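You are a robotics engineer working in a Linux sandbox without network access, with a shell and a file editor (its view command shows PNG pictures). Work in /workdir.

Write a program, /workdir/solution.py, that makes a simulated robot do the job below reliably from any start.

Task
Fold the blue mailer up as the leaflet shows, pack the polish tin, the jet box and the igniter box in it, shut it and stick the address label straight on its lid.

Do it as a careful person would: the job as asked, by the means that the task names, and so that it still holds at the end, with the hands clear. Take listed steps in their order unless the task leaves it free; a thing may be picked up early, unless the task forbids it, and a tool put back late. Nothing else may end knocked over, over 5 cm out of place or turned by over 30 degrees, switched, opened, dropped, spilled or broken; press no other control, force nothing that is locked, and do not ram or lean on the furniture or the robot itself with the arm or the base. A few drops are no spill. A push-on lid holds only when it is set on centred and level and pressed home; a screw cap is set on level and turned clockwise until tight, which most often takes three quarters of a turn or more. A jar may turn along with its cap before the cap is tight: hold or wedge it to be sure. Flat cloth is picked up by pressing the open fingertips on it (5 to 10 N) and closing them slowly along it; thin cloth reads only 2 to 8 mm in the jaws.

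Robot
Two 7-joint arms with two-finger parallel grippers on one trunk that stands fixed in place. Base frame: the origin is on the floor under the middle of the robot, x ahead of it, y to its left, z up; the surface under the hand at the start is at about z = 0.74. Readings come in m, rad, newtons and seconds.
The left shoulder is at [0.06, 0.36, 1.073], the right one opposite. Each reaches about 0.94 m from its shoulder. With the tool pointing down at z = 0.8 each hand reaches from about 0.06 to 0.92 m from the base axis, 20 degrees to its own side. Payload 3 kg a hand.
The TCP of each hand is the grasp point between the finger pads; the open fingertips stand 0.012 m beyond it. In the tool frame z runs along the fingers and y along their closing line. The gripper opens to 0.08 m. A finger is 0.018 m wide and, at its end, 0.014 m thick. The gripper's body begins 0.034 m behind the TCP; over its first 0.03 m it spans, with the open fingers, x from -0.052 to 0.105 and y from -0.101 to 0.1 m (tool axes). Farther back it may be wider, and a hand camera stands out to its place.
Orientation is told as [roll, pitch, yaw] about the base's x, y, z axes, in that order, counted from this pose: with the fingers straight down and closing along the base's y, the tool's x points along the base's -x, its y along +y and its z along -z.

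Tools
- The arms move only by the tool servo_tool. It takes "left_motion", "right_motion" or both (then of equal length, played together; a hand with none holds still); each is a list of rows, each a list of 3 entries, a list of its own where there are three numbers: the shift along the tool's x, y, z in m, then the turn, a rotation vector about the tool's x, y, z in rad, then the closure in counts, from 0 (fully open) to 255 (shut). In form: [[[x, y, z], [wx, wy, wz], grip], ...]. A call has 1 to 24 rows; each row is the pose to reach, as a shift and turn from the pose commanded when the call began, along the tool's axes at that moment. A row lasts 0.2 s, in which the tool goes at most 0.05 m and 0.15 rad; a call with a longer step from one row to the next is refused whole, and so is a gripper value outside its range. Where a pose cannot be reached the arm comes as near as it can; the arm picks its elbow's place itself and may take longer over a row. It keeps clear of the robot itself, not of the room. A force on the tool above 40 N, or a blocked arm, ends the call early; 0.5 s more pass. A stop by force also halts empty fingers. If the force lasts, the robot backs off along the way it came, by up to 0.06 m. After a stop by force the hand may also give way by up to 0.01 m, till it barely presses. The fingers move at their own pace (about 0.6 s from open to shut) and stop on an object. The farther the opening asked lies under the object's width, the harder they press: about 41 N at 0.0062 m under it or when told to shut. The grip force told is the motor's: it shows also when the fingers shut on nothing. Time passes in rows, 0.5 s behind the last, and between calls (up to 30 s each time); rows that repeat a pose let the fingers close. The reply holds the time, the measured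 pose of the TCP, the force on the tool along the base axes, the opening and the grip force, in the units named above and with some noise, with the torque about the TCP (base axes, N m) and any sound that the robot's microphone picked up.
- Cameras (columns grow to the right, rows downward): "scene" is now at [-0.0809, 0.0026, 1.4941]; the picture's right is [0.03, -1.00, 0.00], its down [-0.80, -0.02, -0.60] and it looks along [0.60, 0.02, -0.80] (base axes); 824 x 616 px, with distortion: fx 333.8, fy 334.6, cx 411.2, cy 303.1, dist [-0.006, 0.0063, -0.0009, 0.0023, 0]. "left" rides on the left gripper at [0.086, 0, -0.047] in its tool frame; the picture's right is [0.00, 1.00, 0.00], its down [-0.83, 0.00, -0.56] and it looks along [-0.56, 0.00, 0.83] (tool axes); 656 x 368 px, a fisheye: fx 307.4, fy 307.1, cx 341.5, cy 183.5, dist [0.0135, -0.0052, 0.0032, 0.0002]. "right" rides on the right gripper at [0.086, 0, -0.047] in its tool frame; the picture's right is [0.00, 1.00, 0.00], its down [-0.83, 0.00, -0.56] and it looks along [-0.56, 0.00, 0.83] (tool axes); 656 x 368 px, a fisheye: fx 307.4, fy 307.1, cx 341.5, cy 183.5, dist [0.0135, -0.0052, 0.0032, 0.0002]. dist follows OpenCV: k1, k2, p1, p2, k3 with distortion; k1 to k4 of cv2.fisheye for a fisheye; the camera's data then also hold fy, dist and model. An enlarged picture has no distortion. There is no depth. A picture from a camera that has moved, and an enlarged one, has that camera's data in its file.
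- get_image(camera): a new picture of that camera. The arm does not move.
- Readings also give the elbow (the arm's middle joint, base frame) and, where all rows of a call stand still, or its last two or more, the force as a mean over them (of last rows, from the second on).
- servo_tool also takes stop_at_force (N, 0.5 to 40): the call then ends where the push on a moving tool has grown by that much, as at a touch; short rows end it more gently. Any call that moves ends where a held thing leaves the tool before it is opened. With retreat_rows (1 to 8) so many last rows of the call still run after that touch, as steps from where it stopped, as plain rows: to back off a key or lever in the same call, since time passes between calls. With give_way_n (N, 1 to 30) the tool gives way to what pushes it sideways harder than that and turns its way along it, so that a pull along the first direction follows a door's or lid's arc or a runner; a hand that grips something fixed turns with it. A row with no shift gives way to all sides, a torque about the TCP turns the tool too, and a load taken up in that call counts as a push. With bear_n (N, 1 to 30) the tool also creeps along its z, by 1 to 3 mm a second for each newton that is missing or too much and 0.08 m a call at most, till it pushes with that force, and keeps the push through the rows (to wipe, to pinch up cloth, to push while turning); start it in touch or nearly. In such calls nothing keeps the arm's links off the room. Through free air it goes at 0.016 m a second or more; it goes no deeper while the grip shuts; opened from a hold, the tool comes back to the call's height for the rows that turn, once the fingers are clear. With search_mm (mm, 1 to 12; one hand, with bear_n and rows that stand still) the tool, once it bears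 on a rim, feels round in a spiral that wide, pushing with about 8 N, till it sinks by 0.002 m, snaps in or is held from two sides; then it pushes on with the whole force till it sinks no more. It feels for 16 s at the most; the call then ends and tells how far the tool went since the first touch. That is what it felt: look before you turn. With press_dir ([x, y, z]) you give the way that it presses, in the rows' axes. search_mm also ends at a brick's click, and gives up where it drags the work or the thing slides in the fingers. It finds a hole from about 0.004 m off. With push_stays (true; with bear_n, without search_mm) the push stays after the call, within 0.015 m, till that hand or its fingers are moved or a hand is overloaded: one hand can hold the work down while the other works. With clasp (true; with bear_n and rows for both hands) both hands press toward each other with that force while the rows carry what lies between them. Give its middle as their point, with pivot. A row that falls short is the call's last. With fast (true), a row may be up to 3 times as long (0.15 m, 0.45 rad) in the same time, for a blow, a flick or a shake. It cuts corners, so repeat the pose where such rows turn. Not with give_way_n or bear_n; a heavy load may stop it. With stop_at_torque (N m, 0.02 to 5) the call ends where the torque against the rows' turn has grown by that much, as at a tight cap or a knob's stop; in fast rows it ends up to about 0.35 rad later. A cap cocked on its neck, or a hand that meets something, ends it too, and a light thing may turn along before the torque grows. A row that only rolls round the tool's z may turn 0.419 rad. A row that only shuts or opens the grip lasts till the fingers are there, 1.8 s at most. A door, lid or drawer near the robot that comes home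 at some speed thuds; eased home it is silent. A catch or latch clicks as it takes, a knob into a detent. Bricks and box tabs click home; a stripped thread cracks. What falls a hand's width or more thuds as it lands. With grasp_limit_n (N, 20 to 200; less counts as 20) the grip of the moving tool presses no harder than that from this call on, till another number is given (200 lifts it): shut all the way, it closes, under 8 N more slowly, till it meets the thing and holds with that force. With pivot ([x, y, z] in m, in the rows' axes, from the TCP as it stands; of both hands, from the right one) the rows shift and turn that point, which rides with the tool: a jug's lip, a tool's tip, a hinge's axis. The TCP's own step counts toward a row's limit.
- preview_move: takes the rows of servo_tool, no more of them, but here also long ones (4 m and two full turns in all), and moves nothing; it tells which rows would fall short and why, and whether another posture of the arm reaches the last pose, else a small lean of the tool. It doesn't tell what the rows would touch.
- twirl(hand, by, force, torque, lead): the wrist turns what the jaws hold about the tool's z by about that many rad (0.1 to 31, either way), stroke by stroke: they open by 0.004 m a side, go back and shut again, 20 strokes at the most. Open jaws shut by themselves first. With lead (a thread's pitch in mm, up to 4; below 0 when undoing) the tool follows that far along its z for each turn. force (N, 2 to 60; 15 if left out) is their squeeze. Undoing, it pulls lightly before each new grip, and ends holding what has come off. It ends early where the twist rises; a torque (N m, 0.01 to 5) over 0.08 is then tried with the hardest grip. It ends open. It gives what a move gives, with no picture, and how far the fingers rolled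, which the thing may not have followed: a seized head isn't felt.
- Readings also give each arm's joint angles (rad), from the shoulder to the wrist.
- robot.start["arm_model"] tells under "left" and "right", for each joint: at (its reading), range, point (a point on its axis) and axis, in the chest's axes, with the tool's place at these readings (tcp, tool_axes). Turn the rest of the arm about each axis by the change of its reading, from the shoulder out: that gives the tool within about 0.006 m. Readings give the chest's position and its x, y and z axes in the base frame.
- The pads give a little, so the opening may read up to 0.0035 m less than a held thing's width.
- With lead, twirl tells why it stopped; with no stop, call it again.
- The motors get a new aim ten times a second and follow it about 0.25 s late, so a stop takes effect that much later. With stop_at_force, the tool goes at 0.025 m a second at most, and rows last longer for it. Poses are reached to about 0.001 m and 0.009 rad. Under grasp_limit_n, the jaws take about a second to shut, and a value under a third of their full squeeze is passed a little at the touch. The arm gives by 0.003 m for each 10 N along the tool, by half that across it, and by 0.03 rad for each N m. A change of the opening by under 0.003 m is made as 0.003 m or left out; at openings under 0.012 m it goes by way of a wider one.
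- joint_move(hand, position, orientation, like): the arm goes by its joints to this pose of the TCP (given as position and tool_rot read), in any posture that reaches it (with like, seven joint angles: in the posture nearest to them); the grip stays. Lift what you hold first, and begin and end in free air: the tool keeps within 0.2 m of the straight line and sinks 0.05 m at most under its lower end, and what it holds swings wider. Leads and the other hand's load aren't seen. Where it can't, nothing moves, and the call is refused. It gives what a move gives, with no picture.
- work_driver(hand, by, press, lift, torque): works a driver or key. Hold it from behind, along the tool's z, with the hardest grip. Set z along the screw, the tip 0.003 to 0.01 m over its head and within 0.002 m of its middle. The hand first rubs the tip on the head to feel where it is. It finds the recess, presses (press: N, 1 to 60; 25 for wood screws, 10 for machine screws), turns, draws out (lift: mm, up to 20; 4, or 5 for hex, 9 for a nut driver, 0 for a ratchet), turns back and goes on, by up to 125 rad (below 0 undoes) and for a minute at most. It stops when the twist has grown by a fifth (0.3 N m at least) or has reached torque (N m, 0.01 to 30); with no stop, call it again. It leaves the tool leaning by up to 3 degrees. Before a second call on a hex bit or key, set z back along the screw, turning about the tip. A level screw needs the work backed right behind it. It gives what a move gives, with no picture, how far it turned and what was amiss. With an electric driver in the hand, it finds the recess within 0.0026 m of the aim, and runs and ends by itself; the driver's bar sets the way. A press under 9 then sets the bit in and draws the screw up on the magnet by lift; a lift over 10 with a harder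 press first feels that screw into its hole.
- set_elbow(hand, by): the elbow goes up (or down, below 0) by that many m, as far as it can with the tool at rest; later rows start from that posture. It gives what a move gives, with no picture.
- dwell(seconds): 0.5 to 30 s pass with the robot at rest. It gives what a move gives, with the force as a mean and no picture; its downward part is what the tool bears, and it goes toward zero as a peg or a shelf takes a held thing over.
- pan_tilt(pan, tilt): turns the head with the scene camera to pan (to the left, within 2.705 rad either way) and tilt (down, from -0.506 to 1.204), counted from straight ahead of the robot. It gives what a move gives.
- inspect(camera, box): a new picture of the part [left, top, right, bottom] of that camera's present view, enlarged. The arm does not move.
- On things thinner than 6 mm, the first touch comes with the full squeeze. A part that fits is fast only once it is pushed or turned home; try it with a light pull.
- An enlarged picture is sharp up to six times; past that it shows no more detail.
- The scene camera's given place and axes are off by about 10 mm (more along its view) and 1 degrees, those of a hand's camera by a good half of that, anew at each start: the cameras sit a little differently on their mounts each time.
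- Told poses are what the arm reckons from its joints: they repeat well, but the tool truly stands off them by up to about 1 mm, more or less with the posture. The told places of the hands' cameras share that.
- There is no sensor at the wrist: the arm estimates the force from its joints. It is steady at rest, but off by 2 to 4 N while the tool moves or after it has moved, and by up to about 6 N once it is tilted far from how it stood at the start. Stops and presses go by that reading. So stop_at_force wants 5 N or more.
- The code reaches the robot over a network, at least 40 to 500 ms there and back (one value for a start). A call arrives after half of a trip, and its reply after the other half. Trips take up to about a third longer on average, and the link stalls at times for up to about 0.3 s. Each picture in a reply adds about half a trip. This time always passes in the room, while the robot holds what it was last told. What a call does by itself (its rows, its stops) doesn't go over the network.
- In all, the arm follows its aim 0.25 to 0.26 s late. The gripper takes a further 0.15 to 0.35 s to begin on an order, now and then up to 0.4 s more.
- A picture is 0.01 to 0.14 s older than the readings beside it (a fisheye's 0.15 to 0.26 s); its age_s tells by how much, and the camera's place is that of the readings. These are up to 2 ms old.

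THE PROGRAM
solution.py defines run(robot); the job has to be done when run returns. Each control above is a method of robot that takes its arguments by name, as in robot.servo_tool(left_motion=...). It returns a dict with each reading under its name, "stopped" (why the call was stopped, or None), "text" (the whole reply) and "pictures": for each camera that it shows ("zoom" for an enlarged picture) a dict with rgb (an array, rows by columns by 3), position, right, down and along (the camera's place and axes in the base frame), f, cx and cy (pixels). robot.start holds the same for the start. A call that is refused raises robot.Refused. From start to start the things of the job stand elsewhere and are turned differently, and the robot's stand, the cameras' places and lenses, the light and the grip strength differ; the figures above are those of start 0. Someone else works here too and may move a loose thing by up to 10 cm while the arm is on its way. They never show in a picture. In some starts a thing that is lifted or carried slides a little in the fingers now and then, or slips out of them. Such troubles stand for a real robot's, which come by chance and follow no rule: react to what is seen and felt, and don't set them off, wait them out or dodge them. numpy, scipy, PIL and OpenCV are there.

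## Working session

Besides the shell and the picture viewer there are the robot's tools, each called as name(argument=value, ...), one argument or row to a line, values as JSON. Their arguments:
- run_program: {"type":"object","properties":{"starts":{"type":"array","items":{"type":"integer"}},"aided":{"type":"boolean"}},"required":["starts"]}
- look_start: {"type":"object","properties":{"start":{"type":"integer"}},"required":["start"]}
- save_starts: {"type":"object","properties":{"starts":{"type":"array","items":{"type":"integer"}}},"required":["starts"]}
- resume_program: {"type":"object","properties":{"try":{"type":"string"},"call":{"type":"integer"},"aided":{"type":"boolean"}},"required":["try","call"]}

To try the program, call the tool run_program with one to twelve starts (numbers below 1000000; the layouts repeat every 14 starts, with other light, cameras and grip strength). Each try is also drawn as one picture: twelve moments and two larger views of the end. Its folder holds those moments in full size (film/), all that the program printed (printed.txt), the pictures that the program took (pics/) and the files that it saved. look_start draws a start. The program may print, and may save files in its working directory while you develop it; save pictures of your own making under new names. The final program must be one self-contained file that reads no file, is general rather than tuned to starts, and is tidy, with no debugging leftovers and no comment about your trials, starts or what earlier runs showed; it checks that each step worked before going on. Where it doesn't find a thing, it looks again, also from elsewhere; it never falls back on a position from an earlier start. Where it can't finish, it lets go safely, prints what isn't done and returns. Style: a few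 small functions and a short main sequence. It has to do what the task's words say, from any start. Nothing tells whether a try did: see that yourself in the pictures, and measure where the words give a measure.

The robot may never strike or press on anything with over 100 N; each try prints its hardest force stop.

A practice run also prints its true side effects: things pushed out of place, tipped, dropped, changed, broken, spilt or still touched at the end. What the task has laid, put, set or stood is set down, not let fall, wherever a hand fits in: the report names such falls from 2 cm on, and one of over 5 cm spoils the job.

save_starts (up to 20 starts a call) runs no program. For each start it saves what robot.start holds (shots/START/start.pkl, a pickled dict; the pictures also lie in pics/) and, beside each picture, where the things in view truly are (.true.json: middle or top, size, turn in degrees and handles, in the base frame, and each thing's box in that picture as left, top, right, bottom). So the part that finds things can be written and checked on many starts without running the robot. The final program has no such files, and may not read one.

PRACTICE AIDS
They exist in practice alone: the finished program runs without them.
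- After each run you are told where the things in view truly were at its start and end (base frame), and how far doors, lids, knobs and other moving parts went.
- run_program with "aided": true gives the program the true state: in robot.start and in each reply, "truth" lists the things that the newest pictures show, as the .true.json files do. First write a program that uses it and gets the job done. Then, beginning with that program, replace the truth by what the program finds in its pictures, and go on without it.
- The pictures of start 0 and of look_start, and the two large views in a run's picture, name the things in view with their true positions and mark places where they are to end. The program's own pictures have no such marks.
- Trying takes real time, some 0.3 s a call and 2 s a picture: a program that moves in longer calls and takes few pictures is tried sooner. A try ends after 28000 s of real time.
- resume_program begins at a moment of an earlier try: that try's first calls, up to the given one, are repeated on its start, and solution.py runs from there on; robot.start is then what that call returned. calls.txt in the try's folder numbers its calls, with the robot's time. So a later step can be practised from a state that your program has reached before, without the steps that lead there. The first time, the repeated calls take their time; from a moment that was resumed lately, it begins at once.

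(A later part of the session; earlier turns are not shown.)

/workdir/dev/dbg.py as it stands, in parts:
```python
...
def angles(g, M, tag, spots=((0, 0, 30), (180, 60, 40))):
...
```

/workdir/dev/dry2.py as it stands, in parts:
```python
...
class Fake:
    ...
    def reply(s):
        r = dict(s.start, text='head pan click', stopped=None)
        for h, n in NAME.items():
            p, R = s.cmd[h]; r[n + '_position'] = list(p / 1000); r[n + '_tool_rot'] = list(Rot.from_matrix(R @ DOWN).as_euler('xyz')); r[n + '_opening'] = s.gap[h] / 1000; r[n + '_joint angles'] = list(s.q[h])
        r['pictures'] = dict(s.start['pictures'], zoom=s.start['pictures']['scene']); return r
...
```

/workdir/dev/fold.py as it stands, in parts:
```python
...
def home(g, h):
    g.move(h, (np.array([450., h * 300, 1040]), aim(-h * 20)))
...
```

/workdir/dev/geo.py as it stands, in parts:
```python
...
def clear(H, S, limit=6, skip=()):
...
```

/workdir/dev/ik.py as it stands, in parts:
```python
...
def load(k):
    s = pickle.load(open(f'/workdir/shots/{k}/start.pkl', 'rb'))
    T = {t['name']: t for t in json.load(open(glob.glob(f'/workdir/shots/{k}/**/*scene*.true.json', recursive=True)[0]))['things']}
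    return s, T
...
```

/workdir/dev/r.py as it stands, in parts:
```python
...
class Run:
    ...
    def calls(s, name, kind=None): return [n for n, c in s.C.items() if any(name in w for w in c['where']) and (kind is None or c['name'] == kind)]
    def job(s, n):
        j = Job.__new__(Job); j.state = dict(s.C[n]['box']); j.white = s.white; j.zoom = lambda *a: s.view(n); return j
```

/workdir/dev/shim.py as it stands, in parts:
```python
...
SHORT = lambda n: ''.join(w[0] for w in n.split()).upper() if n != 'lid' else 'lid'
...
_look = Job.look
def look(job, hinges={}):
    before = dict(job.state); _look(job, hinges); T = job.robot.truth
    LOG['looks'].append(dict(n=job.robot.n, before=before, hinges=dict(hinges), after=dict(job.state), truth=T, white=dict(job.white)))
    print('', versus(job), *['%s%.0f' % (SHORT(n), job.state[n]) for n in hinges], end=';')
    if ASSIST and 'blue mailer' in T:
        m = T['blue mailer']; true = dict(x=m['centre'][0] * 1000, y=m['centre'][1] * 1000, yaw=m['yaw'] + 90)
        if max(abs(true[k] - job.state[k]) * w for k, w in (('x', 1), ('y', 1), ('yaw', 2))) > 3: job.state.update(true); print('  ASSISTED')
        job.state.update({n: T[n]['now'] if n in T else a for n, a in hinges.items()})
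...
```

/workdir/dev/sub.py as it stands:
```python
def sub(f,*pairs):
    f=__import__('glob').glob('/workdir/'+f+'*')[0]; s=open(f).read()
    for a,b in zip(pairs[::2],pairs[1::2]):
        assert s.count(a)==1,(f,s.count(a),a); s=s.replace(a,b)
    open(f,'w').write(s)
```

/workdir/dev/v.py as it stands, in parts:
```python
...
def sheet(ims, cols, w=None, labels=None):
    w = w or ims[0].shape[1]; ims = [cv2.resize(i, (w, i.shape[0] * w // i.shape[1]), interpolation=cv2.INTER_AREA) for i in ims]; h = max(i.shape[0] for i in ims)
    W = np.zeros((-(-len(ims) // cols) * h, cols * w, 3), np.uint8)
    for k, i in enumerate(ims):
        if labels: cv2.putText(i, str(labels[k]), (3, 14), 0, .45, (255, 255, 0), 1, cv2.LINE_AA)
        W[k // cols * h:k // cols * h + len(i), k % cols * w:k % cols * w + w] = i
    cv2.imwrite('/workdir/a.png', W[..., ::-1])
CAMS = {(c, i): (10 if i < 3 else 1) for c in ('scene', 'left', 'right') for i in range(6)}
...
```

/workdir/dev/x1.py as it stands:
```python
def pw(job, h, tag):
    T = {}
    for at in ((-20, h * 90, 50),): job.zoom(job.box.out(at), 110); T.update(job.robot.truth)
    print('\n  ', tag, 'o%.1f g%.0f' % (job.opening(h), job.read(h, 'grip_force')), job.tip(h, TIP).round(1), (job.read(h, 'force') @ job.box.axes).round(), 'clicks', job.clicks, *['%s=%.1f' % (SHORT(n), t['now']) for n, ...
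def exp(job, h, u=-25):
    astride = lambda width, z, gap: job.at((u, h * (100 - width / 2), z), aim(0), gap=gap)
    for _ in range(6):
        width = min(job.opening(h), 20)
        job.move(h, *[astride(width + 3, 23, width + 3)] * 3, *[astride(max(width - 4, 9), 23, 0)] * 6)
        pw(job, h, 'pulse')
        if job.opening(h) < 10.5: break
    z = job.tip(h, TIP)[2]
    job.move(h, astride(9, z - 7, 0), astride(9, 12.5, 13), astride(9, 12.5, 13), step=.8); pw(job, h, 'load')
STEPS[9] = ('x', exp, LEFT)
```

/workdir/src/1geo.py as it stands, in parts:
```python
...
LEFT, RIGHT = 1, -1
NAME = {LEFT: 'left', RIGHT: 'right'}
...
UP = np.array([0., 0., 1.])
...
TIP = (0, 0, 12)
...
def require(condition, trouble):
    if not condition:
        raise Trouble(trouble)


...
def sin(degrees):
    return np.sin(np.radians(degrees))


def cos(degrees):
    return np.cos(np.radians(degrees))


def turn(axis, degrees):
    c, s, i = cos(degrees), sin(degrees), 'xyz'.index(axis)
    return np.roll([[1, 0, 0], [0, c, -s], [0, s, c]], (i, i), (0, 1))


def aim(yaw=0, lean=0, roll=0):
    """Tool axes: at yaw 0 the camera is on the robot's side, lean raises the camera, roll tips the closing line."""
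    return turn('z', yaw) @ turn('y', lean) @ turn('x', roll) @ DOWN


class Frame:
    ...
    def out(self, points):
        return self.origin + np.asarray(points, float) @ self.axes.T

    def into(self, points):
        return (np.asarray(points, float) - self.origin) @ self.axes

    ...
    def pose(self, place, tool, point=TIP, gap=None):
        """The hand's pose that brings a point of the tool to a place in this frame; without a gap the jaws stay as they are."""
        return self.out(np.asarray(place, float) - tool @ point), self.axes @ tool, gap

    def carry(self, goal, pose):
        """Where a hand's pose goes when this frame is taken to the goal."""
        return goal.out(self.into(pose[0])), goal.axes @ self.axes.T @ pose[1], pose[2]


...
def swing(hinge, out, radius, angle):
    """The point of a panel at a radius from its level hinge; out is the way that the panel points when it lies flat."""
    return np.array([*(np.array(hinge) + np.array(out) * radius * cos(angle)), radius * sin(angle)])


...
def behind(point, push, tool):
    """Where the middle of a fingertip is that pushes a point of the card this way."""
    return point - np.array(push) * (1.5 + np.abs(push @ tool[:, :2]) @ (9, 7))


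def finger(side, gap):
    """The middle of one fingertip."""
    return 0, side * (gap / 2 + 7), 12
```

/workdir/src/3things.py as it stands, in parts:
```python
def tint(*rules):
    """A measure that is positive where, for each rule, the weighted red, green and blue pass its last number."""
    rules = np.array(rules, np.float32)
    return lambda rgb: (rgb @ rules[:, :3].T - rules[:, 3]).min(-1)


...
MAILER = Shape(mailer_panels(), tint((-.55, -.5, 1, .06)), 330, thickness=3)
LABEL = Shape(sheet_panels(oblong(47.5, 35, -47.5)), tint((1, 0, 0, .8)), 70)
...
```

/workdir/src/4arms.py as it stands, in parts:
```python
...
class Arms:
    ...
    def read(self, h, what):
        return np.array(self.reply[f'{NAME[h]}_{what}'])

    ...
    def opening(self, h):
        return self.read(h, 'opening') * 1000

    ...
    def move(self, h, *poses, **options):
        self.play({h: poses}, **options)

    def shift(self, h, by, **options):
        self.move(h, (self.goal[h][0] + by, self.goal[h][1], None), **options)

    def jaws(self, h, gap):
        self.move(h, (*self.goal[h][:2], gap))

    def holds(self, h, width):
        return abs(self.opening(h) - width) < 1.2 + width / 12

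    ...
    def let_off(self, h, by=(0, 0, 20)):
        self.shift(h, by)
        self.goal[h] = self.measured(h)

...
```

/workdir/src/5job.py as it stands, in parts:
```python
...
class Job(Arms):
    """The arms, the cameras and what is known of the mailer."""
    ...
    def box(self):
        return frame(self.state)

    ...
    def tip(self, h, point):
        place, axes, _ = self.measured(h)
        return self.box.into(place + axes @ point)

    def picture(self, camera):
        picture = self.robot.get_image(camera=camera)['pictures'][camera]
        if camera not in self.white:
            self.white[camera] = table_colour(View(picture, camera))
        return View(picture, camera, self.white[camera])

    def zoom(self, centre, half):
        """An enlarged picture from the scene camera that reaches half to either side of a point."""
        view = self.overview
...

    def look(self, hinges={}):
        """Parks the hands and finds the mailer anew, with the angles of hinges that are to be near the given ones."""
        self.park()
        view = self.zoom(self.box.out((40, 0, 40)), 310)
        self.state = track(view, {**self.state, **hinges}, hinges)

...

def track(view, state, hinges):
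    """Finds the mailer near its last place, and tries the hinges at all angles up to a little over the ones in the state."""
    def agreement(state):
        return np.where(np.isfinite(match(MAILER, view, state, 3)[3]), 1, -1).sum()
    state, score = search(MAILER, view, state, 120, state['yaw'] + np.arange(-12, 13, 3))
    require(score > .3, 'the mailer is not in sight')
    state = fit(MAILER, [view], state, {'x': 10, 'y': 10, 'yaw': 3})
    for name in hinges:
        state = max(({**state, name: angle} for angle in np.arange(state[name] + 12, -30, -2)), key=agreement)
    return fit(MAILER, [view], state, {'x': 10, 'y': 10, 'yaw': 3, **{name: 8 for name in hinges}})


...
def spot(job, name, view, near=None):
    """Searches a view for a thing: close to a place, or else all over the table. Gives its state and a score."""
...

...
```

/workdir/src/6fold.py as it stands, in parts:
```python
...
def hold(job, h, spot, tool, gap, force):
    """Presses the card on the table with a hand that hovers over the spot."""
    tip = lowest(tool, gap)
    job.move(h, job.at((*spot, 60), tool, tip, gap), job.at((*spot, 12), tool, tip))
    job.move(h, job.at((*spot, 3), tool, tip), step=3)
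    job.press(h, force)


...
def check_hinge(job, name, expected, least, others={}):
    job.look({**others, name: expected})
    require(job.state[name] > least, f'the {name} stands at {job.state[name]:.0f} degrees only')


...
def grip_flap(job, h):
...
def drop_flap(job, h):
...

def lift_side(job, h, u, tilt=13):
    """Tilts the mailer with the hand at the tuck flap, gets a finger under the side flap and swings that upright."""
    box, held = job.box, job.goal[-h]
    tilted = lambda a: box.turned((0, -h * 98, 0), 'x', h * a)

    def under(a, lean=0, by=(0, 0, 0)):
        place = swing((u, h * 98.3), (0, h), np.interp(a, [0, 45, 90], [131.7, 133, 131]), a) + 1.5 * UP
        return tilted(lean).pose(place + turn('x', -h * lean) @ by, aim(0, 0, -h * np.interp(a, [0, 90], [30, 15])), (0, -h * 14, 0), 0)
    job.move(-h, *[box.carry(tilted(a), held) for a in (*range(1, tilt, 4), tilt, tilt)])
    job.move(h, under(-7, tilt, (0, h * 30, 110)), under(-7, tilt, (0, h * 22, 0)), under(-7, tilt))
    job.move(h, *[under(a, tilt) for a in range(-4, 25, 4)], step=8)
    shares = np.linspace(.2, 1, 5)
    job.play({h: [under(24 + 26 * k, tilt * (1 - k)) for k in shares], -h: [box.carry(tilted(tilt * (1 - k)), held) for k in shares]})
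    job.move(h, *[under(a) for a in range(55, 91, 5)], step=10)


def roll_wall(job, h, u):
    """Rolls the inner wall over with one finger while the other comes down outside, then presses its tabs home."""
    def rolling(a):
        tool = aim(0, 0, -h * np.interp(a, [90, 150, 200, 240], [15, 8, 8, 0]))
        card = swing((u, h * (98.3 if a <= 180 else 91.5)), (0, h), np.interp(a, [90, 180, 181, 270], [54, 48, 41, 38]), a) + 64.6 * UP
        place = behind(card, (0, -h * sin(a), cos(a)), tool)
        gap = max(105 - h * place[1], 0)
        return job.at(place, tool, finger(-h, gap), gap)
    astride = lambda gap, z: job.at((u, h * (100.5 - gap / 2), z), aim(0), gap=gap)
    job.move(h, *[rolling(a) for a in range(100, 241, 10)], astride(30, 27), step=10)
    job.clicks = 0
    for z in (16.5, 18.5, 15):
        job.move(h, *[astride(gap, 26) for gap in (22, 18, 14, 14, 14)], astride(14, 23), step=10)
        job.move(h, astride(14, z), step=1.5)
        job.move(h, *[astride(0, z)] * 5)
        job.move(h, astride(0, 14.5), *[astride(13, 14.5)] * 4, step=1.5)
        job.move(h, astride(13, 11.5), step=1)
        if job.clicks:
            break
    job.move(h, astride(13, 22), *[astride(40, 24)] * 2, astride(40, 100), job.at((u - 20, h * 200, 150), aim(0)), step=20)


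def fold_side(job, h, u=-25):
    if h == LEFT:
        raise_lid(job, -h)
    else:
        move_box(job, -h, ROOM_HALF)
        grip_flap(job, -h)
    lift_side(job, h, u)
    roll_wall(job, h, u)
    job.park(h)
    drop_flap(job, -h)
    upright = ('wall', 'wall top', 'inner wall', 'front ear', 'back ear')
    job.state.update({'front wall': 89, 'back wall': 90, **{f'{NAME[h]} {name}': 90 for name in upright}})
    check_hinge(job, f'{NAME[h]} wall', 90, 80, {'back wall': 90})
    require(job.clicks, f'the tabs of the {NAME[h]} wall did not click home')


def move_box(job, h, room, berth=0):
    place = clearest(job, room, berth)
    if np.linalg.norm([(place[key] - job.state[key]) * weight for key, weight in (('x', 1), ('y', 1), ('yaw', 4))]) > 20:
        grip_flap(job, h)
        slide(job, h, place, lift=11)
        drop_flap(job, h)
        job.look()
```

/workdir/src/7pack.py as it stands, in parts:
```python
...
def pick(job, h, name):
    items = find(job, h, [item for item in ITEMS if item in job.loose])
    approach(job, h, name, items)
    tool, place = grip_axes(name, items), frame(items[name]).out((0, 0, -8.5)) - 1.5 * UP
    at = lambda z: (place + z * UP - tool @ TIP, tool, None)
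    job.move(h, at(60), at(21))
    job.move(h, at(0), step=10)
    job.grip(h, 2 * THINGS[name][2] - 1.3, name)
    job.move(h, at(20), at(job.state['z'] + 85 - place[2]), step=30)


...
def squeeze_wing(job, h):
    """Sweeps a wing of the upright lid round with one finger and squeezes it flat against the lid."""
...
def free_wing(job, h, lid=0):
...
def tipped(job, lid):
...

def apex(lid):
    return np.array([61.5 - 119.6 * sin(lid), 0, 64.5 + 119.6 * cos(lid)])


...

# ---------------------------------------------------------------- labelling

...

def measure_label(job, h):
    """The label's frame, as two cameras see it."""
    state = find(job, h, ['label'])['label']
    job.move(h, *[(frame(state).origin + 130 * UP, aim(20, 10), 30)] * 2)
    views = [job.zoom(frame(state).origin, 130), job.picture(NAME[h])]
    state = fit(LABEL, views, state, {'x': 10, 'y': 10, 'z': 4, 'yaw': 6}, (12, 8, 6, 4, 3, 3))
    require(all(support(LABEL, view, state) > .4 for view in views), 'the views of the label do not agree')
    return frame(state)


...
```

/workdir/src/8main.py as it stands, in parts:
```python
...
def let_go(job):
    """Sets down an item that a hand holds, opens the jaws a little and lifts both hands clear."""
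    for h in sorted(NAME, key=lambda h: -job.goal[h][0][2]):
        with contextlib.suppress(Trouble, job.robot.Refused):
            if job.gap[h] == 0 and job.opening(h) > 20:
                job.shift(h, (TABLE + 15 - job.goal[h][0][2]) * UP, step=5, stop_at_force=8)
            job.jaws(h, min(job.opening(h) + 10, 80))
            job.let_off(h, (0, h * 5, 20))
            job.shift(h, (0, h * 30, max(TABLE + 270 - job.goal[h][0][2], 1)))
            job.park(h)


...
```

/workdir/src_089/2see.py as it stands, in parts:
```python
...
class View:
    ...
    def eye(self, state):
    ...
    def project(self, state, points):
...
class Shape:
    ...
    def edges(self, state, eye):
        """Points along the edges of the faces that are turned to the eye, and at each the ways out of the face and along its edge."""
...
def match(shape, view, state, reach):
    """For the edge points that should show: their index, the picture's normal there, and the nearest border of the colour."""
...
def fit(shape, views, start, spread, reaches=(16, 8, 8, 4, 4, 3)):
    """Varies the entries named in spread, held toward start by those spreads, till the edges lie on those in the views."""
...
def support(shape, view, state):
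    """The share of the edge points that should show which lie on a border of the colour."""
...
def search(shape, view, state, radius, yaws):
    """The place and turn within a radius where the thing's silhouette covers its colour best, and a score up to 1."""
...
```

```bash
cd /workdir
python3 - <<'E'
exec(open('dev/sub.py').read())
s=open('src/6fold.py').read()
a=s.index('def roll_wall'); b=s.index('def fold_side')
s=s[:a]+'''def astride_wall(job, h, width, z, gap):
    return job.at((-25, h * (100 - width / 2), z), aim(0), gap=gap)


def roll_wall(job, h):
    """Rolls the inner wall over with one finger while the other comes down outside."""
    def at(a):
        tool = aim(0, 0, -h * np.interp(a, [90, 150, 200, 240], [15, 8, 8, 0]))
        card = swing((-25, h * (98.3 if a <= 180 else 91.5)), (0, h), np.interp(a, [90, 180, 181, 270], [54, 48, 41, 38]), a) + 64.6 * UP
        place = behind(card, (0, -h * sin(a), cos(a)), tool)
        gap = max(105 - h * place[1], 0)
        return job.at(place, tool, finger(-h, gap), gap)
    job.move(h, *[at(a) for a in range(100, 241, 10)], astride_wall(job, h, 29, 27, 30), step=10)


def latch_wall(job, h):
    """Works the tabs of the inner wall over the base with short squeezes, then presses them home."""
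    at = lambda *pose: astride_wall(job, h, *pose)
    job.clicks = 0
    for _ in range(10):
        width = min(job.opening(h), 20)
        job.move(h, *[at(width + 4, 23, width + 4)] * 3, *[at(max(width - 4, 9), 24, 0)] * 6)
        if job.holds(h, 8.7):
            job.move(h, at(9, job.tip(h, TIP)[2] - 7, 0), *[at(9, 12, 13)] * 2, step=.8)
        if job.clicks:
            break
    job.move(h, at(9, 22, 13), *[at(36, 24, 40)] * 2, at(36, 100, 40), job.at((-45, h * 200, 150), aim(0)), step=20)
    require(job.clicks, f'the tabs of the {NAME[h]} wall did not click home')


'''+s[b:]
open('src/6fold.py','w').write(s)
sub('src/6',
'def fold_side(job, h, u=-25):','def fold_side(job, h):',
'''    lift_side(job, h, u)
    roll_wall(job, h, u)
''','''    lift_side(job, h)
    roll_wall(job, h)
    latch_wall(job, h)
''',
'''    check_hinge(job, f'{NAME[h]} wall', 90, 80, {'back wall': 90})
    require(job.clicks, f'the tabs of the {NAME[h]} wall did not click home')
''','''    job.look()
''',
'def lift_side(job, h, u, tilt=13):','def lift_side(job, h, tilt=13):',
'swing((u, h * 98.3), (0, h), np.interp(a, [0, 45, 90]','swing((-25, h * 98.3), (0, h), np.interp(a, [0, 45, 90]',
'''job.at((*spot, 12), tool, tip))
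    job.move(h, job.at((*spot, 3), tool, tip), step=3)''','''job.at((*spot, 15), tool, tip), job.at((*spot, 7), tool, tip))
    job.move(h, job.at((*spot, .5), tool, tip), step=.8)''')
sub('src/7',
'''    job.move(h, at(60), at(21))
    job.move(h, at(0), step=10)
''','''    job.move(h, at(60), at(25), at(15), at(6))
    job.move(h, at(0), step=.8, stop_at_force=7)
    if job.reply['stopped']:
        job.shift(h, 2 * UP)
''')
s=open('src/7pack.py').read()
a=s.index('def apex'); b=s.index('# ---------------------------------------------------------------- labelling')
s=s[:a]+'''def wedge_axes(h, upright=50):
    """The tool's axes in the frame of the tipped lid, for a hand that is upright when the lid is tipped that far."""
    return turn('y', upright) @ aim(-90 * h, -5)


def on_lid(job, h, lid, gap, upright=50):
    """The pose with the far fingertip on the lid; at a gap of 55 the near one holds the tuck flap at 110 degrees."""
    return tipped(job, lid).pose((63, h * 10, 133), wedge_axes(h, upright), (0, h * gap / 2, 12), gap)


def fold_tuck(job, h, lid):
    def at(a, by=(0, 0, 0)):
        card = (61.5, h * 10, 184.1) + np.interp(a, [0, 100], [45, 35]) * np.array([-sin(a), 0, cos(a)])
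        return tipped(job, lid).pose(behind(card, (-cos(a), 0, -sin(a)), wedge_axes(h)) + by, wedge_axes(h), finger(-h, 78), 78)
    job.move(h, at(-10, (35, 0, 40)), at(-10))
    job.move(h, *[at(a) for a in range(0, 101, 10)], step=10)
    job.move(h, *[on_lid(job, h, lid, gap) for gap in (62, 58, 55, 55)], step=10)


def shut(job, h=LEFT, lid=30):
    """One hand folds the second wing and tips the lid by it, the other folds the tuck flap and steers it in."""
    grip_flap(job, h)
    squeeze_wing(job, -h)
    drop_flap(job, h)
    held = job.goal[-h]
    job.move(-h, *[job.box.carry(tipped(job, a), held) for a in range(5, lid + 1, 5)], step=10)
    fold_tuck(job, h, lid)
    free_wing(job, -h, lid)
    job.move(h, *[on_lid(job, h, a, 55) for a in (*range(lid + 4, 60, 4), *range(60, 69))])
    job.move(h, *[on_lid(job, h, 68, 55 + k * 3, 50 + k * 2.2) for k in range(1, 9)], *[on_lid(job, h, a, 79, a) for a in range(69, 90)])
    job.shift(h, -6 * UP, step=.8)
    height = job.tip(h, TIP)[2]
    job.shift(h, 50 * UP, step=10)
    job.state.update({f'{NAME[-h]} wing': 100, 'tuck flap': 89, 'lid': 91})
    job.look()
    require(height < 69, 'the lid did not go home')


'''+s[b:]
open('src/7pack.py','w').write(s)
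sub('src/8',
'''    """Sets down an item that a hand holds, opens the jaws a little and lifts both hands clear."""''','''    """Sets down an item that a hand holds, opens the jaws and draws both hands clear."""''',
'''            job.jaws(h, min(job.opening(h) + 10, 80))
            job.let_off(h, (0, h * 5, 20))
''','''            elif job.read(h, 'force')[2] > 5:
                job.let_off(h, job.read(h, 'force')[2] * .35 * UP)
            job.jaws(h, min(job.opening(h) + (10 if job.opening(h) > 20 else 35), 80))
            job.shift(h, -70 * job.goal[h][1][:, 2], step=10)
''')
E
cat > /tmp/g.py <<'E'
exec(open('/workdir/dev/r.py').read())
j=Job.__new__(Job); j.state=dict(x=0,y=0,z=0,yaw=0)
for lid,gap,up in ((30,55,50),(50,55,50),(62,55,50),(68,55,50),(68,79,67.6),(80,79,80),(89,79,89)):
    p,R,_=on_lid(j,1,lid,gap,up); T=tipped(j,lid)
    near=p+R@(0,-gap/2,12); far=p+R@(0,gap/2,12); out=p+R@(0,-gap/2-14,12)
    d=T.into(near)-(61.5,0,184.1); r=np.hypot(d[0],d[2]); a=np.degrees(np.arctan2(-d[0],d[2]))+np.degrees(1.5/r)
    print(lid,gap,'near',near,'outer',out,'far',far,'flap %.1f r %.1f'%(a,r),'tip',T.out((61.5-57.2*sin(110),0,184.1+57.2*cos(110))), 'apex in tool',(T.out((61.5,10,184.1))-p)@R)
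E
python3 /tmp/g.py; sed -n 1,200p dev/dry2.py | cut -c1-260
```

```text
30 55 near [-23.13  10.   143.38] outer [-36.29  10.   148.17] far [ 28.55  10.   124.57] flap 107.3 r 35.0 tip [-35.07   0.   124.26] apex in tool [ -2.76 -12.61 -19.58]
50 55 near [-45.01  10.   109.68] outer [-59.01  10.   109.68] far [  9.99  10.   109.68] flap 107.3 r 35.0 tip [-49.68   0.    87.63] apex in tool [ -2.76 -12.61 -19.58]
62 55 near [-52.08  10.    86.55] outer [-65.77  10.    83.64] far [ 1.72 10.   97.98] flap 107.3 r 35.0 tip [-52.06   0.    64.01] apex in tool [ -2.76 -12.61 -19.58]
68 55 near [-53.76  10.    74.56] outer [-67.07  10.    70.23] far [-1.45 10.   91.55] flap 107.3 r 35.0 tip [-51.39   0.    52.14] apex in tool [ -2.76 -12.61 -19.58]
68 79 near [-80.45  10.    91.  ] outer [-94.45  10.    90.9 ] far [-1.45 10.   91.55] flap 54.9 r 36.0 tip [-51.39   0.    52.14] apex in tool [-1.58 -8.32 -6.02]
80 79 near [-84.7   10.    77.87] outer [-98.7   10.    77.87] far [-5.7  10.   77.87] flap 27.5 r 29.4 tip [-46.35   0.    28.94] apex in tool [ -0.64 -11.08   4.63]
89 79 near [-85.96  10.    67.2 ] outer [-99.96  10.    67.2 ] far [-6.96 10.   67.2 ] flap 2.8 r 27.9 tip [-39.46   0.    12.5 ] apex in tool [  0.05 -11.62  12.61]
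"""Kinematic dry run of src/*: python3 dev/dry2.py [layouts] ; vision is real on the start picture where possible."""
import sys, io, os, contextlib, inspect as insp
sys.path.insert(0, '/workdir/dev')
exec(open('/workdir/dev/chk.py').read())
from multiprocessing import Pool
SRC = ''.join(open(f).read() for f in sorted(glob.glob('/workdir/src/*.py')))
KIDS = {'FW': ['LFE', 'RFE'], 'BW': ['LBE', 'RBE', 'lid'], 'lid': ['TF', 'LLW', 'RLW'], 'LOW': ['LWT'], 'LWT': ['LIW'], 'ROW': ['RWT'], 'RWT': ['RIW']}
ABBR = lambda n: {'lid': 'lid', 'left wall': 'LOW', 'right wall': 'ROW', 'left wing': 'LLW', 'right wing': 'RLW'}.get(n) or ''.join(w[0] for w in n.split()).upper()
MOVING = {'raise_front': ['FW'], 'crease_back': ['FW', 'base', 'LOW', 'ROW'], 'overfold_back': ['BW'], 'fold_back_ear': ['BW'], 'overfold_front': ['FW'], 'fold_front_ear': ['FW'], 'raise_lid': ['BW'], 'lift_side': ['hOW', 'lid'], 'roll_wall': ['hOW', 'hFE'], '
          'fold_side': ['hOW'], 'squeeze_wing': ['hLW'], 'free_wing': ['lid'], 'shut': ['lid'], 'pack': ['polish tin', 'jet box', 'igniter box'], 'stick_label': ['address label'], 'slide': ['base', 'FW', 'BW', 'LOW', 'ROW']}
class Fake:
    Refused = RuntimeError
    def __init__(s, k, env):
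        s.k, s.env = k, env; st, T = load(k); s.T = T; s.start = st; s.M, s.arms, _ = layout(k)
        s.q = {h: s.arms[h].q0.copy() for h in NAME}; s.cmd = {h: Rig(s).goal[h] for h in NAME}; s.gap = {h: 80 for h in NAME}; s.bad = {}; s.done = dict(s.cmd); s.rows = 0; s.calls = 0; s.props = {}
        for n in ('polish tin', 'jet box', 'igniter box', 'address label'):
            t = T[n]; c = np.array(t['centre']) * 1000; X = turn('z', t['yaw']); a, b = np.array(t['size'][:2]) * 500
            s.props[n] = (geo.ring(27, (-8.5, 8.5)) if 'tin' in n else geo.box((-a, a), (-b, b), (-.3, .3) if 'label' in n else (-8.5, 8.5))) @ X.T + c
        s.props['feeder'] = geo.box((-60, 60), (-24, 94), (-75, 0)) @ X.T + c
        t = T.get('mailer leaflet') or dict(centre=list(s.M.origin / 1000 + [.48, 0, 0]), yaw=-90); c = np.array([*t['centre'][:2], .74]) * 1000; X = turn('z', t['yaw'])
        s.props['leaflet'] = np.vstack([geo.box((-210, 210), (-96, 96), (0,)), geo.box((-210, 210), (38,), (265,))]) @ X.T + c
        t = T.get('spares board') or dict(centre=np.array(T['igniter box']['centre']) + [.008, 0, 0], yaw=T['igniter box']['yaw']); c = np.array([*t['centre'][:2], .74]) * 1000
        s.props['board'] = geo.box((-65, 65), (-125, 125), (0, 9)) @ turn('z', t['yaw']).T + c
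    def reply(s):
        r = dict(s.start, text='head pan click', stopped=None)
        for h, n in NAME.items():
            p, R = s.cmd[h]; r[n + '_position'] = list(p / 1000); r[n + '_tool_rot'] = list(Rot.from_matrix(R @ DOWN).as_euler('xyz')); r[n + '_opening'] = s.gap[h] / 1000; r[n + '_joint angles'] = list(s.q[h])
        r['pictures'] = dict(s.start['pictures'], zoom=s.start['pictures']['scene']); return r
    def flag(s, kind, value, note=''):
        if (s.where, kind) not in s.bad or value < s.bad[s.where, kind][0]: s.bad[s.where, kind] = (value, note)
    def servo_tool(s, left_motion=None, right_motion=None, **o):
        F = [f for f in insp.stack(0) if f.filename == 'sol' and f.function not in ('send', 'play', 'move', 'shift', 'jaws', 'run', 'attempt')]
        s.where = '>'.join(f'{f.function}:{f.lineno}' for f in F[::-1][:3]); job = s.job; B = job.box
        hide = [n.replace('h', NAME[f.frame.f_locals.get('h', 1)][0].upper(), 1) if n[0] == 'h' else n for f in F for n in MOVING.get(f.function, [])]
        for n in hide: hide += KIDS.get(n, [])
        S = {n: v for n, v in geo.solids({ABBR(k): v for k, v in job.state.items() if k in s.env['MAILER'].panels}).items() if n not in hide}
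        S.update({n: B.into(v) for n, v in s.props.items() if n not in hide and n not in s.gone})
        rows = {h: m for h, m in ((LEFT, left_motion), (RIGHT, right_motion)) if m}; base = dict(s.cmd); n = len(next(iter(rows.values()))); s.calls += 1; s.rows += n
        assert n <= 24; json.dumps(rows); json.dumps(o)
        for i in range(n):
            moved = False
            for h, m in rows.items():
                p0, R0 = base[h]; s.cmd[h] = p, R = p0 + R0 @ m[i][0] * 1000, R0 @ Rot.from_rotvec(m[i][1]).as_matrix(); s.gap[h] = 80 * (1 - m[i][2] / 255); assert 0 <= m[i][2] <= 255, s.where
                if np.linalg.norm(p - s.done[h][0]) + 300 * np.linalg.norm(R - s.done[h][1]) > (14 if i < n - 1 else 1):
                    s.q[h], e, mg = s.arms[h].ik(p / 1000, R, s.q[h], 12); s.done[h] = p, R; moved = True
                    if e > 1e-3: s.flag(NAME[h][0] + ' UNREACH', -round(e * 1000), f'j{mg.argmin() + 1}')
                    elif mg.min() < .25: s.flag(NAME[h][0] + ' joint', round(mg.min(), 2), f'j{mg.argmin() + 1}')
            if not moved: continue
            C = {h: caps(s.arms[h], s.q[h]) for h in NAME}
            d = min((round(seg(*a[:2], *b[:2]) - a[2] - b[2]), n1 + '/' + n2) for n1, a in C[LEFT].items() for n2, b in C[RIGHT].items())
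            if d[0] < 22: s.flag('arms', d[0], d[1])
            H = {h: geo.place(geo.hand_parts(s.gap[h]), B.into(s.cmd[h][0]), B.axes.T @ s.cmd[h][1]) for h in NAME}
            if d[0] < 70:
                for dd, a, b in geo.clear(H[LEFT], H[RIGHT], 8):
                    if b != 'table': s.flag('hands', round(dd), a + '/' + b)
            for h in rows:
                if s.cmd[h][0][2] < 1100:
                    for dd, a, b in geo.clear(H[h], S, 3):
                        if a[:3] != 'pad' or dd < -4.5 or b in s.props: s.flag(f'{NAME[h][0]} {a}/{b}', round(dd))
        return s.reply()
    def joint_move(s, hand, like, **o):
        h = LEFT if hand == 'left' else RIGHT; s.q[h] = s.arms[h].ik(s.cmd[h][0] / 1000, s.cmd[h][1], np.array(like, float), 30)[0]; return s.reply()
    def __getattr__(s, name): return lambda **o: s.reply()
def one(k):
    E = {}; exec(compile(SRC, 'sol', 'exec'), E); f = Fake(k, E); f.gone = []; T = f.T; J = E['Job']; job = f.job = J(f); places = []
    true = lambda n, dz=0, dy=0: job.placed(*(np.array(T[n]['centre']) * 1000 + [0, 0, dz]), T[n]['yaw'] + dy)
    job.overview = v = job.picture('scene'); st, _ = E['search'](E['MAILER'], v, dict(x=500, y=0, z=740, yaw=0), 400, range(-21, 22, 3))
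    M = f.M; st = dict(x=M.origin[0], y=M.origin[1], z=740, yaw=M.yaw)
    cal = E['fit'](E['MAILER'], [v], st, {k: 10 if k[1] < 3 else 1 for k in E['MOUNTS']}, (20, 12, 8, 6, 4, 3, 2)); job.state = dict(cal)
    pts = E['clutter'](job, v); pts = pts[(pts[:, 0] < M.origin[0] + 450)]
    def survey(job):
        job.park()
        for h in NAME:
            [E['view_from_above'](job, h, (70, h * v), yaw, height) for v, yaw, height in eval(re.search(r'height in (\(.*\))\]', SRC)[1])]; job.park(h)
        job.clutter = E['clutter'](job, None)
    E['STEPS'][0] = ('survey', survey); E['clutter'] = lambda job, view: np.vstack([f.props[n][f.props[n][:, 2] < 742][[0, 1, 3, 2, 0]][i:i + 2].T.dot([np.linspace(0, 1, 90), np.linspace(1, 0, 90)]).T for n in ('feeder', 'board', 'leaflet') for i in range(4)] 
    E['spot'] = lambda job, name, view, near=None: (true('address label', 0, 90) if name == 'label' else true(name, 8.5) if name not in f.gone else job.placed(*job.box.origin), 1)
    E['search'] = lambda shape, view, state, *a: (true('address label', 0, 90) if shape is E['LABEL'] else state, 1); E['fit'] = lambda shape, views, state, *a: state; E['support'] = lambda *a: 1
    J.look = lambda job, hinges={}: (job.park(), job.state.update(hinges)); J.holds = lambda *a: True; J.zoom = lambda *a: v; J.picture = lambda *a: v
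    pick, clearest = E['pick'], E['clearest']; E['pick'] = lambda job, h, name: (pick(job, h, name), f.gone.append(name)); E['clearest'] = lambda *a: (places.append(clearest(*a)), places[-1])[1]
    E['require'] = lambda *a: None
    for text, step, *args in E['STEPS']:
        step(job, *args)
    return f.bad, f.calls, f.rows, [M.origin[:2].round().tolist() + [M.yaw]] + [[round(v) for v in p.values()] for p in places]
if __name__ == '__main__':
    ks = [int(a) for a in sys.argv[1:]] or list(range(14))
    with Pool(2) as P: res = P.map(one, ks)
    agg = {}
    for k, (bad, c, r, places) in zip(ks, res):
        print(k, *places)
        for key, (v, note) in bad.items(): agg.setdefault(key, []).append((v, k, note))
    for (where, kind), L in agg.items():
        L.sort(); print(where, kind, L[0][0], L[0][2], 'in', ','.join(str(k) for _, k, _ in L) if len(L) < len(ks) else 'all')
    print('calls, rows', res[0][1:3])
```

```bash
cd /workdir; python3 - <<'E'
exec(open('dev/sub.py').read())
sub('src/7','for gap in (62, 58, 55, 55)]','for gap in (62, 57, 53, 53)]','on_lid(job, h, a, 55) for','on_lid(job, h, a, 53) for','55 + k * 3, 50 + k * 2.2','53 + k * 3.25, 50 + k * 2.2','at a gap of 55','at a gap of 53')
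E
cat > /tmp/sc.py <<'E'
exec(open('/workdir/dev/r.py').read())
from multiprocessing import Pool
def one(r):
    R=Run(r); out=[]
    for L in R.L['looks']:
        if not L['hinges']: continue
        name=list(L['hinges'])[-1]
        if name in ('lid',) or name.endswith('t wall') and name!='front wall': continue
        view=R.view(L['n']); st={**L['before'],**L['hinges']}
        st,_=search(MAILER,view,st,120,st['yaw']+np.arange(-12,13,3)); st=fit(MAILER,[view],st,{'x':10,'y':10,'yaw':3})
        A=np.arange(st[name]+12,-30,-2); g=np.array([np.where(np.isfinite(match(MAILER,view,{**st,name:a},3)[3]),1,-1).sum() for a in A])
        t=L['truth'].get(name,{}).get('now',np.nan); near=abs(A-st[name])<13
        out.append('%s t%.0f: %.0f vs %.0f (%+d)'%(''.join(w[0] for w in name.split()),t,A[near][g[near].argmax()],A[~near][g[~near].argmax()],g[near].max()-g[~near].max()))
    return r,out
with Pool(2) as P:
    for r,o in P.map(one,['089','090_start15','090_start18','092_start15','092_start18','092_start20','092_start22']): print(r,' | '.join(o))
E
python3 /tmp/sc.py; python3 dev/dry2.py 1 4 6 8 2>&1 | grep -v "joint" | cut -c1-170
```

```text
1 [515.0, -117.0, -2.0] [490, -53, 2] [490, 0, 2] [490, -17, 2] [490, 0, 2]
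4 [522.0, 85.0, -10.0] [474, 63, 0] [480, 46, -1] [490, 0, 2] [489, 86, 4]
6 [565.0, 17.0, 1.0] [495, 0, 0] [497, -1, 1] [490, 0, 2] [490, 0, 2]
8 [366.0, -165.0, -1.0] [461, -100, -3] [490, -32, 2] [497, -28, 0] [490, 0, 2]
fold_front_ear:724 l body/LBE 3  in all
fold_front_ear:725 l body/LBE 1  in all
fold_front_ear:724 r body/RBE 3  in all
fold_front_ear:725 r body/RBE 1  in all
fold_side:817>latch_wall:802 l body/LFE -5  in all
fold_side:817>latch_wall:802 r body/RFE -4  in all
pack:902 l body/RWT 1  in all
pack:902 l body/RIW 3  in all
pack:902 l body/ROW 3  in all
fold_back_ear:689 arms 19 w/w in 8
pack:897>pick:887 l pad+/board 3  in 8
calls, rows (287, 2185)multiprocessing.pool.RemoteTraceback: 
"""
Traceback (most recent call last):
  File "/tmp/sc.py", line 13, in one
    out.append('%s t%.0f: %.0f vs %.0f (%+d)'%(''.join(w[0] for w in name.split()),t,A[near][g[near].argmax()],A[~near][g[~near].argmax()],g[near].max()-g[~near].max()))
                                                                                                                        ~~~~~~~~~~~~~~~^^
ValueError: attempt to get argmax of an empty sequence
"""

The above exception was the direct cause of the following exception:

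Traceback (most recent call last):
  File "/tmp/sc.py", line 16, in <module>
    for r,o in P.map(one,['089','090_start15','090_start18','092_start15','092_start18','092_start20','092_start22']): print(r,' | '.join(o))
               ~~~~~^^^^^^^^^^^^^^^^^^^^^^^^^^^^^^^^^^^^^^^^^^^^^^^^^^^^^^^^^^^^^^^^^^^^^^^^^^^^^^^^^^^^^^^^^^^^^^^^^
ValueError: attempt to get argmax of an empty sequence
```

```bash
cd /workdir; sed -i "s/\['089','090_start15','090_start18',/[/" /tmp/sc.py; python3 /tmp/sc.py 2>&1 | tail -5
```

```text
092_start15 fw t32: 33 vs 19 (+248) | bw tnan: 28 vs 14 (+454) | bw tnan: 60 vs 48 (+219) | rbe t92: 94 vs 78 (+54) | lbe tnan: 92 vs 78 (+69) | fw tnan: 85 vs 53 (+125) | lfe tnan: 90 vs 0 (+20) | rfe t92: 94 vs 0 (+18) | lw t96: 96 vs 84 (+57)
092_start18 fw t32: 33 vs 19 (+247) | bw tnan: 26 vs 14 (+446) | bw tnan: 60 vs 48 (+274) | rbe tnan: 92 vs 76 (+67) | lbe t90: 88 vs 78 (+55) | fw tnan: 87 vs 53 (+199) | lfe t91: 92 vs 0 (+18) | rfe tnan: 92 vs 0 (+18) | lw t96: 96 vs 84 (+53)
092_start20 fw tnan: 33 vs 19 (+244) | bw tnan: 28 vs 14 (+438) | bw tnan: 60 vs 46 (+236) | rbe tnan: 92 vs 78 (+55) | lbe tnan: 94 vs 78 (+55) | fw tnan: 85 vs 53 (+191) | lfe t92: 94 vs 0 (+16) | rfe t90: 90 vs 0 (+17)
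092_start22 fw tnan: 33 vs 19 (+242) | bw tnan: 28 vs 14 (+364) | bw tnan: 60 vs 48 (+237) | rbe t89: 90 vs 76 (+52) | lbe tnan: 86 vs 78 (+6) | fw tnan: 87 vs 73 (+235) | lfe tnan: 92 vs 0 (+16) | rfe t90: 92 vs 0 (+18) | lw t94: 94 vs 82 (+42)
```

```bash
cd /workdir; python3 - <<'E'
exec(open('dev/sub.py').read())
sub('src/5','def look(self, hinges={}):','def look(self, hinges={}, doubtful=None):',
'track(view, {**self.state, **hinges}, hinges)','track(view, {**self.state, **hinges}, hinges, doubtful)',
'''def track(view, state, hinges):
    """Finds the mailer near its last place, and tries the hinges at all angles up to a little over the ones in the state."""
    def agreement(state):
        return np.where(np.isfinite(match(MAILER, view, state, 3)[3]), 1, -1).sum()
''','''def track(view, state, hinges, doubtful):
    """Finds the mailer near its last place and fits the hinges; a doubtful one is also tried at all smaller angles."""
    def agreement(angle):
        offsets = match(MAILER, view, {**state, doubtful: angle}, 3)[3]
        return np.where(np.isfinite(offsets), 1, -1).sum() - .15 * abs(angle - state[doubtful])
''',
'''    for name in hinges:
        state = max(({**state, name: angle} for angle in np.arange(state[name] + 12, -30, -2)), key=agreement)
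''','''    if doubtful:
        state[doubtful] = max(np.arange(state[doubtful] + 12, -30, -2), key=agreement)
''')
sub('src/6','job.look({**others, name: expected})','job.look({**others, name: expected}, name)',
'''    job.state.update({'front wall': 89, 'back wall': 90, **{f'{NAME[h]} {name}': 90 for name in upright}})
    job.look()''','''    job.state.update({'front wall': 89, **{f'{NAME[h]} {name}': 90 for name in upright}})
    job.look({'back wall': 90})''')
sub('dev/shim','def look(job, hinges={}):','def look(job, hinges={}, doubtful=None):','_look(job, hinges)','_look(job, hinges, doubtful)','hinges=dict(hinges),','hinges=dict(hinges), doubtful=doubtful,')
sub('dev/dry2','lambda job, hinges={}:','lambda job, hinges={}, d=None:')
E
cat > dev/x1.py <<'E'
_move = Job.move
def move(job, h, *a, **k):
    _move(job, h, *a, **k); f = sys._getframe(1)
    if f.f_code.co_name in ('shut', 'fold_tuck') or f.f_back.f_code.co_name == 'shut' and f.f_code.co_name == 'shift':
        job.zoom(job.box.out((0, 0, 90)), 200); T = job.robot.truth; m = T.get('blue mailer'); B = job.box
        print('\n ', f.f_lineno, m and B.into(np.array(m['centre']) * 1000).round(), *['%s=%.1f' % (SHORT(n), T[n]['now']) for n in ('lid', 'tuck flap', 'left wing', 'right wing', 'front wall') if n in T], (job.read(h, 'force') @ B.axes).round(), 'z%.1f o%.1f' % (job.tip(h, TIP)[2], job.opening(h)), end='')
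Job.move = move
E
./build resume=092_start15:17 extra=dev/x1.py
```

```text
resume 092_start15 call 339
```

resume_program(
  try="092_start15",
  call=339,
  aided=true,
)

```text
start 15: the program ran to its end; ended at 649 s after 41 calls; force stops 1, the hardest at 40 N; side effects: none; picture: runs/096_start15/film.png
truly, at the start (base frame, m): blue mailer middle [0.515, -0.117, 0.741], turned -92.0 degrees; polish tin middle [0.501, 0.329, 0.757], turned -176.0 degrees; blue mailer inside top [0.519, -0.117, 0.743], turned -92.0 degrees; jet box middle [0.485, 0.219, 0.757], turned 97.0 degrees; igniter box middle [0.569, 0.267, 0.757], turned -100.0 degrees; address label middle [0.614, -0.428, 0.815], turned -126.0 degrees; blue mailer right outer wall middle [0.511, -0.247, 0.741], turned to 0.0 degrees (shut 90.0, open 0.0); blue mailer right front ear middle [0.42, -0.237, 0.741], turned to -0.0 degrees (shut 90.0, open 0.0); blue mailer right wall top middle [0.51, -0.282, 0.741], turned to 0.0 degrees (shut 90.0, open 0.0); blue mailer front wall middle [0.422, -0.114, 0.741], turned to 0.0 degrees (shut 90.0, open 0.0); blue mailer left inner wall middle [0.521, 0.082, 0.741], turned to 0.0 degrees (shut 90.0, open 0.0); spares board middle [0.576, 0.266, 0.744], turned -96.0 degrees; blue mailer right back ear middle [0.603, -0.242, 0.741], turned to 0.0 degrees (shut 90.0, open 0.0); blue mailer right inner wall middle [0.509, -0.316, 0.741], turned to 0.0 degrees (shut 90.0, open 0.0); blue mailer back wall middle [0.608, -0.12, 0.741], turned to -0.0 degrees (shut 90.0, open 0.0); blue mailer left wall top middle [0.52, 0.048, 0.741], turned to 0.0 degrees (shut 90.0, open 0.0)
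truly, at the end (base frame, m): blue mailer middle [0.496, 0.001, 0.741], turned -89.0 degrees; polish tin middle [0.495, 0.045, 0.751], turned -146.0 degrees; blue mailer inside top [0.5, 0.001, 0.743], turned -89.0 degrees; jet box middle [0.493, -0.05, 0.751], turned -178.0 degrees; igniter box middle [0.497, -0.006, 0.751], turned 1.0 degrees; address label middle [0.614, -0.428, 0.815], turned -126.0 degrees; label feeder middle [0.643, -0.449, 0.777], turned -126.0 degrees; spares board middle [0.576, 0.266, 0.744], turned -96.0 degrees; blue mailer right wall top middle [0.499, -0.094, 0.805], turned to 89.8 degrees (shut 90.0, open 0.0); blue mailer right back ear middle [0.533, -0.093, 0.771], turned to 89.6 degrees (shut 90.0, open 0.0); blue mailer left wall top middle [0.494, 0.096, 0.805], turned to 90.3 degrees (shut 90.0, open 0.0); blue mailer right outer wall middle [0.499, -0.098, 0.773], turned to 89.6 degrees (shut 90.0, open 0.0); blue mailer right inner wall middle [0.499, -0.09, 0.774], turned to 89.6 degrees (shut 90.0, open 0.0); blue mailer right lid wing middle [0.499, -0.081, 0.779], turned to 103.2 degrees (shut 90.0, open 0.0); blue mailer right front ear middle [0.465, -0.095, 0.772], turned to 89.5 degrees (shut 90.0, open 0.0); blue mailer left outer wall middle [0.494, 0.099, 0.773], turned to 89.6 degrees (shut 90.0, open 0.0)
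truly, parts that move: blue mailer right outer wall turns from 90 (shut) to 0 (open) degrees: 0 at the start, 0 to 90.5 on the way, 89.6 at the end; blue mailer right front ear turns from 90 (shut) to 0 (open) degrees: -0 at the start, -22.6 to 168.4 on the way, 89.5 at the end; blue mailer right wall top turns from 90 (shut) to 0 (open) degrees: 0 at the start, -0.9 to 99 on the way, 89.8 at the end; blue mailer front wall turns from 90 (shut) to 0 (open) degrees: 0 at the start, 0 to 146.3 on the way, 89.3 at the end; blue mailer left inner wall turns from 90 (shut) to 0 (open) degrees: 0 at the start, 0 to 99.9 on the way, 89 at the end; blue mailer right back ear turns from 90 (shut) to 0 (open) degrees: 0 at the start, 0 to 171.3 on the way, 89.6 at the end; blue mailer right inner wall turns from 90 (shut) to 0 (open) degrees: 0 at the start, 0 to 99 on the way, 89.6 at the end; blue mailer back wall turns from 90 (shut) to 0 (open) degrees: -0 at the start, -0 to 91.2 on the way, 91.2 at the end
 #17@339
  977 [5. 2. 2.] lid=27.6 TF=0.5 RW=172.0 FW=89.5 [ 5. -1.  1.] z136.8 o5.1
  966 [4. 2. 2.] lid=27.8 TF=0.5 LW=95.5 RW=172.0 [-0.  1.  2.] z197.8 o78.2
  967 [5. 1. 2.] lid=28.5 TF=91.0 LW=95.5 RW=172.0 [-1.  1.  7.] z137.5 o78.7  STOP 358 ['fold_tuck:968', 'shut:978'] stopped in row 5 (left hand): the held thing left the tool; the commanded p

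  968 [1. 2. 1.] lid=28.0 TF=109.3 LW=95.5 RW=172.0 [ 0. -1.  7.] z134.7 o52.9
  980 [4. 2. 1.] lid=67.0 TF=106.1 LW=95.5 RW=103.2 FW=89.5 [1. 2. 4.] z84.1 o53.1
  981 [1. 2. 1.] lid=87.9 TF=91.7 LW=95.4 RW=103.2 FW=89.2 [0. 1. 4.] z67.4 o78.9
  385 [1. 2. 1.] lid=91.4 TF=88.2 LW=95.4 RW=103.2 FW=89.3 [-2.  2.  9.] z63.2 o78.7
  385 [1. 2. 1.] lid=91.4 TF=88.2 LW=95.4 RW=103.2 FW=89.3 [1. 0. 0.] z110.7 o78.9 (497 1 1) ;
 #18@374Trouble: the views of the label do not agree
  at  
Not done: stick the label on
```

```bash
cd /workdir; cat > /tmp/l.py <<'E'
exec(open('/workdir/dev/r.py').read())
R=Run(sys.argv[1]); ns=R.calls('measure_label'); print([(n,R.C[n]['name']) for n in ns])
ps=[n for n in ns if R.C[n]['name']!='servo_tool']; V=[R.view(n) for n in ps]; j=R.job(ps[-1])
t=[R.C[n]['truth'].get('address label') for n in ps if R.C[n]['truth']]; t=[x for x in t if x][0]; print(t)
st,sc=spot(j,'label',V[0]); print(sc,[st[k] for k in ('x','y','z','yaw')])
st,sc=spot(j,'label',V[1],st); print(sc,[st[k] for k in ('x','y','z','yaw')])
s2=fit(LABEL,V[-2:],st,{'x':10,'y':10,'z':4,'yaw':6},(12,8,6,4,3,3)); print([round(s2[k],1) for k in ('x','y','z','yaw')],[support(LABEL,v,s2) for v in V[-2:]])
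ims=[]
for v in V[-2:]:
    im=v.picture['rgb'][...,::-1].copy()
    for p in v.project(s2,LABEL.edges(s2,v.eye(s2).origin)[0]): cv2.circle(im,tuple(p.round().astype(int)),1,(0,0,255),-1)
    m=(LABEL.tint(v.rgb)>0).astype(np.uint8)*255
    ims.append(np.vstack([cv2.resize(im,(560,380)),cv2.cvtColor(cv2.resize(m,(560,380)),cv2.COLOR_GRAY2BGR)]))
cv2.imwrite('/workdir/a.png',np.hstack(ims)); print(R.white)
E
python3 /tmp/l.py 096
```

```text
[(375, 'inspect'), (376, 'inspect'), (377, 'servo_tool'), (378, 'inspect'), (379, 'get_image')]
{'name': 'address label', 'centre': [0.614, -0.428, 0.815], 'size': [0.07, 0.095, 0.0], 'yaw': -126.0, 'tilt': 0, 'foot_top_z': [0.814, 0.816]}
0.599557 [np.float64(616.0), np.float64(-430.5), 815.3788358822189, -36]
0.71040606 [np.float64(613.0), np.float64(-429.0), np.float64(815.3788358822189), -36]
[np.float64(612.5), np.float64(-428.9), np.float64(816.6), np.float64(-35.6)] [np.float64(0.7831325301204819), np.float64(0.3132530120481928)]
{'scene': array([173.71, 158.25, 133.28]), 'left': array([171.32, 149.08, 123.65]), 'right': array([179.71, 167.86, 142.34])}
```

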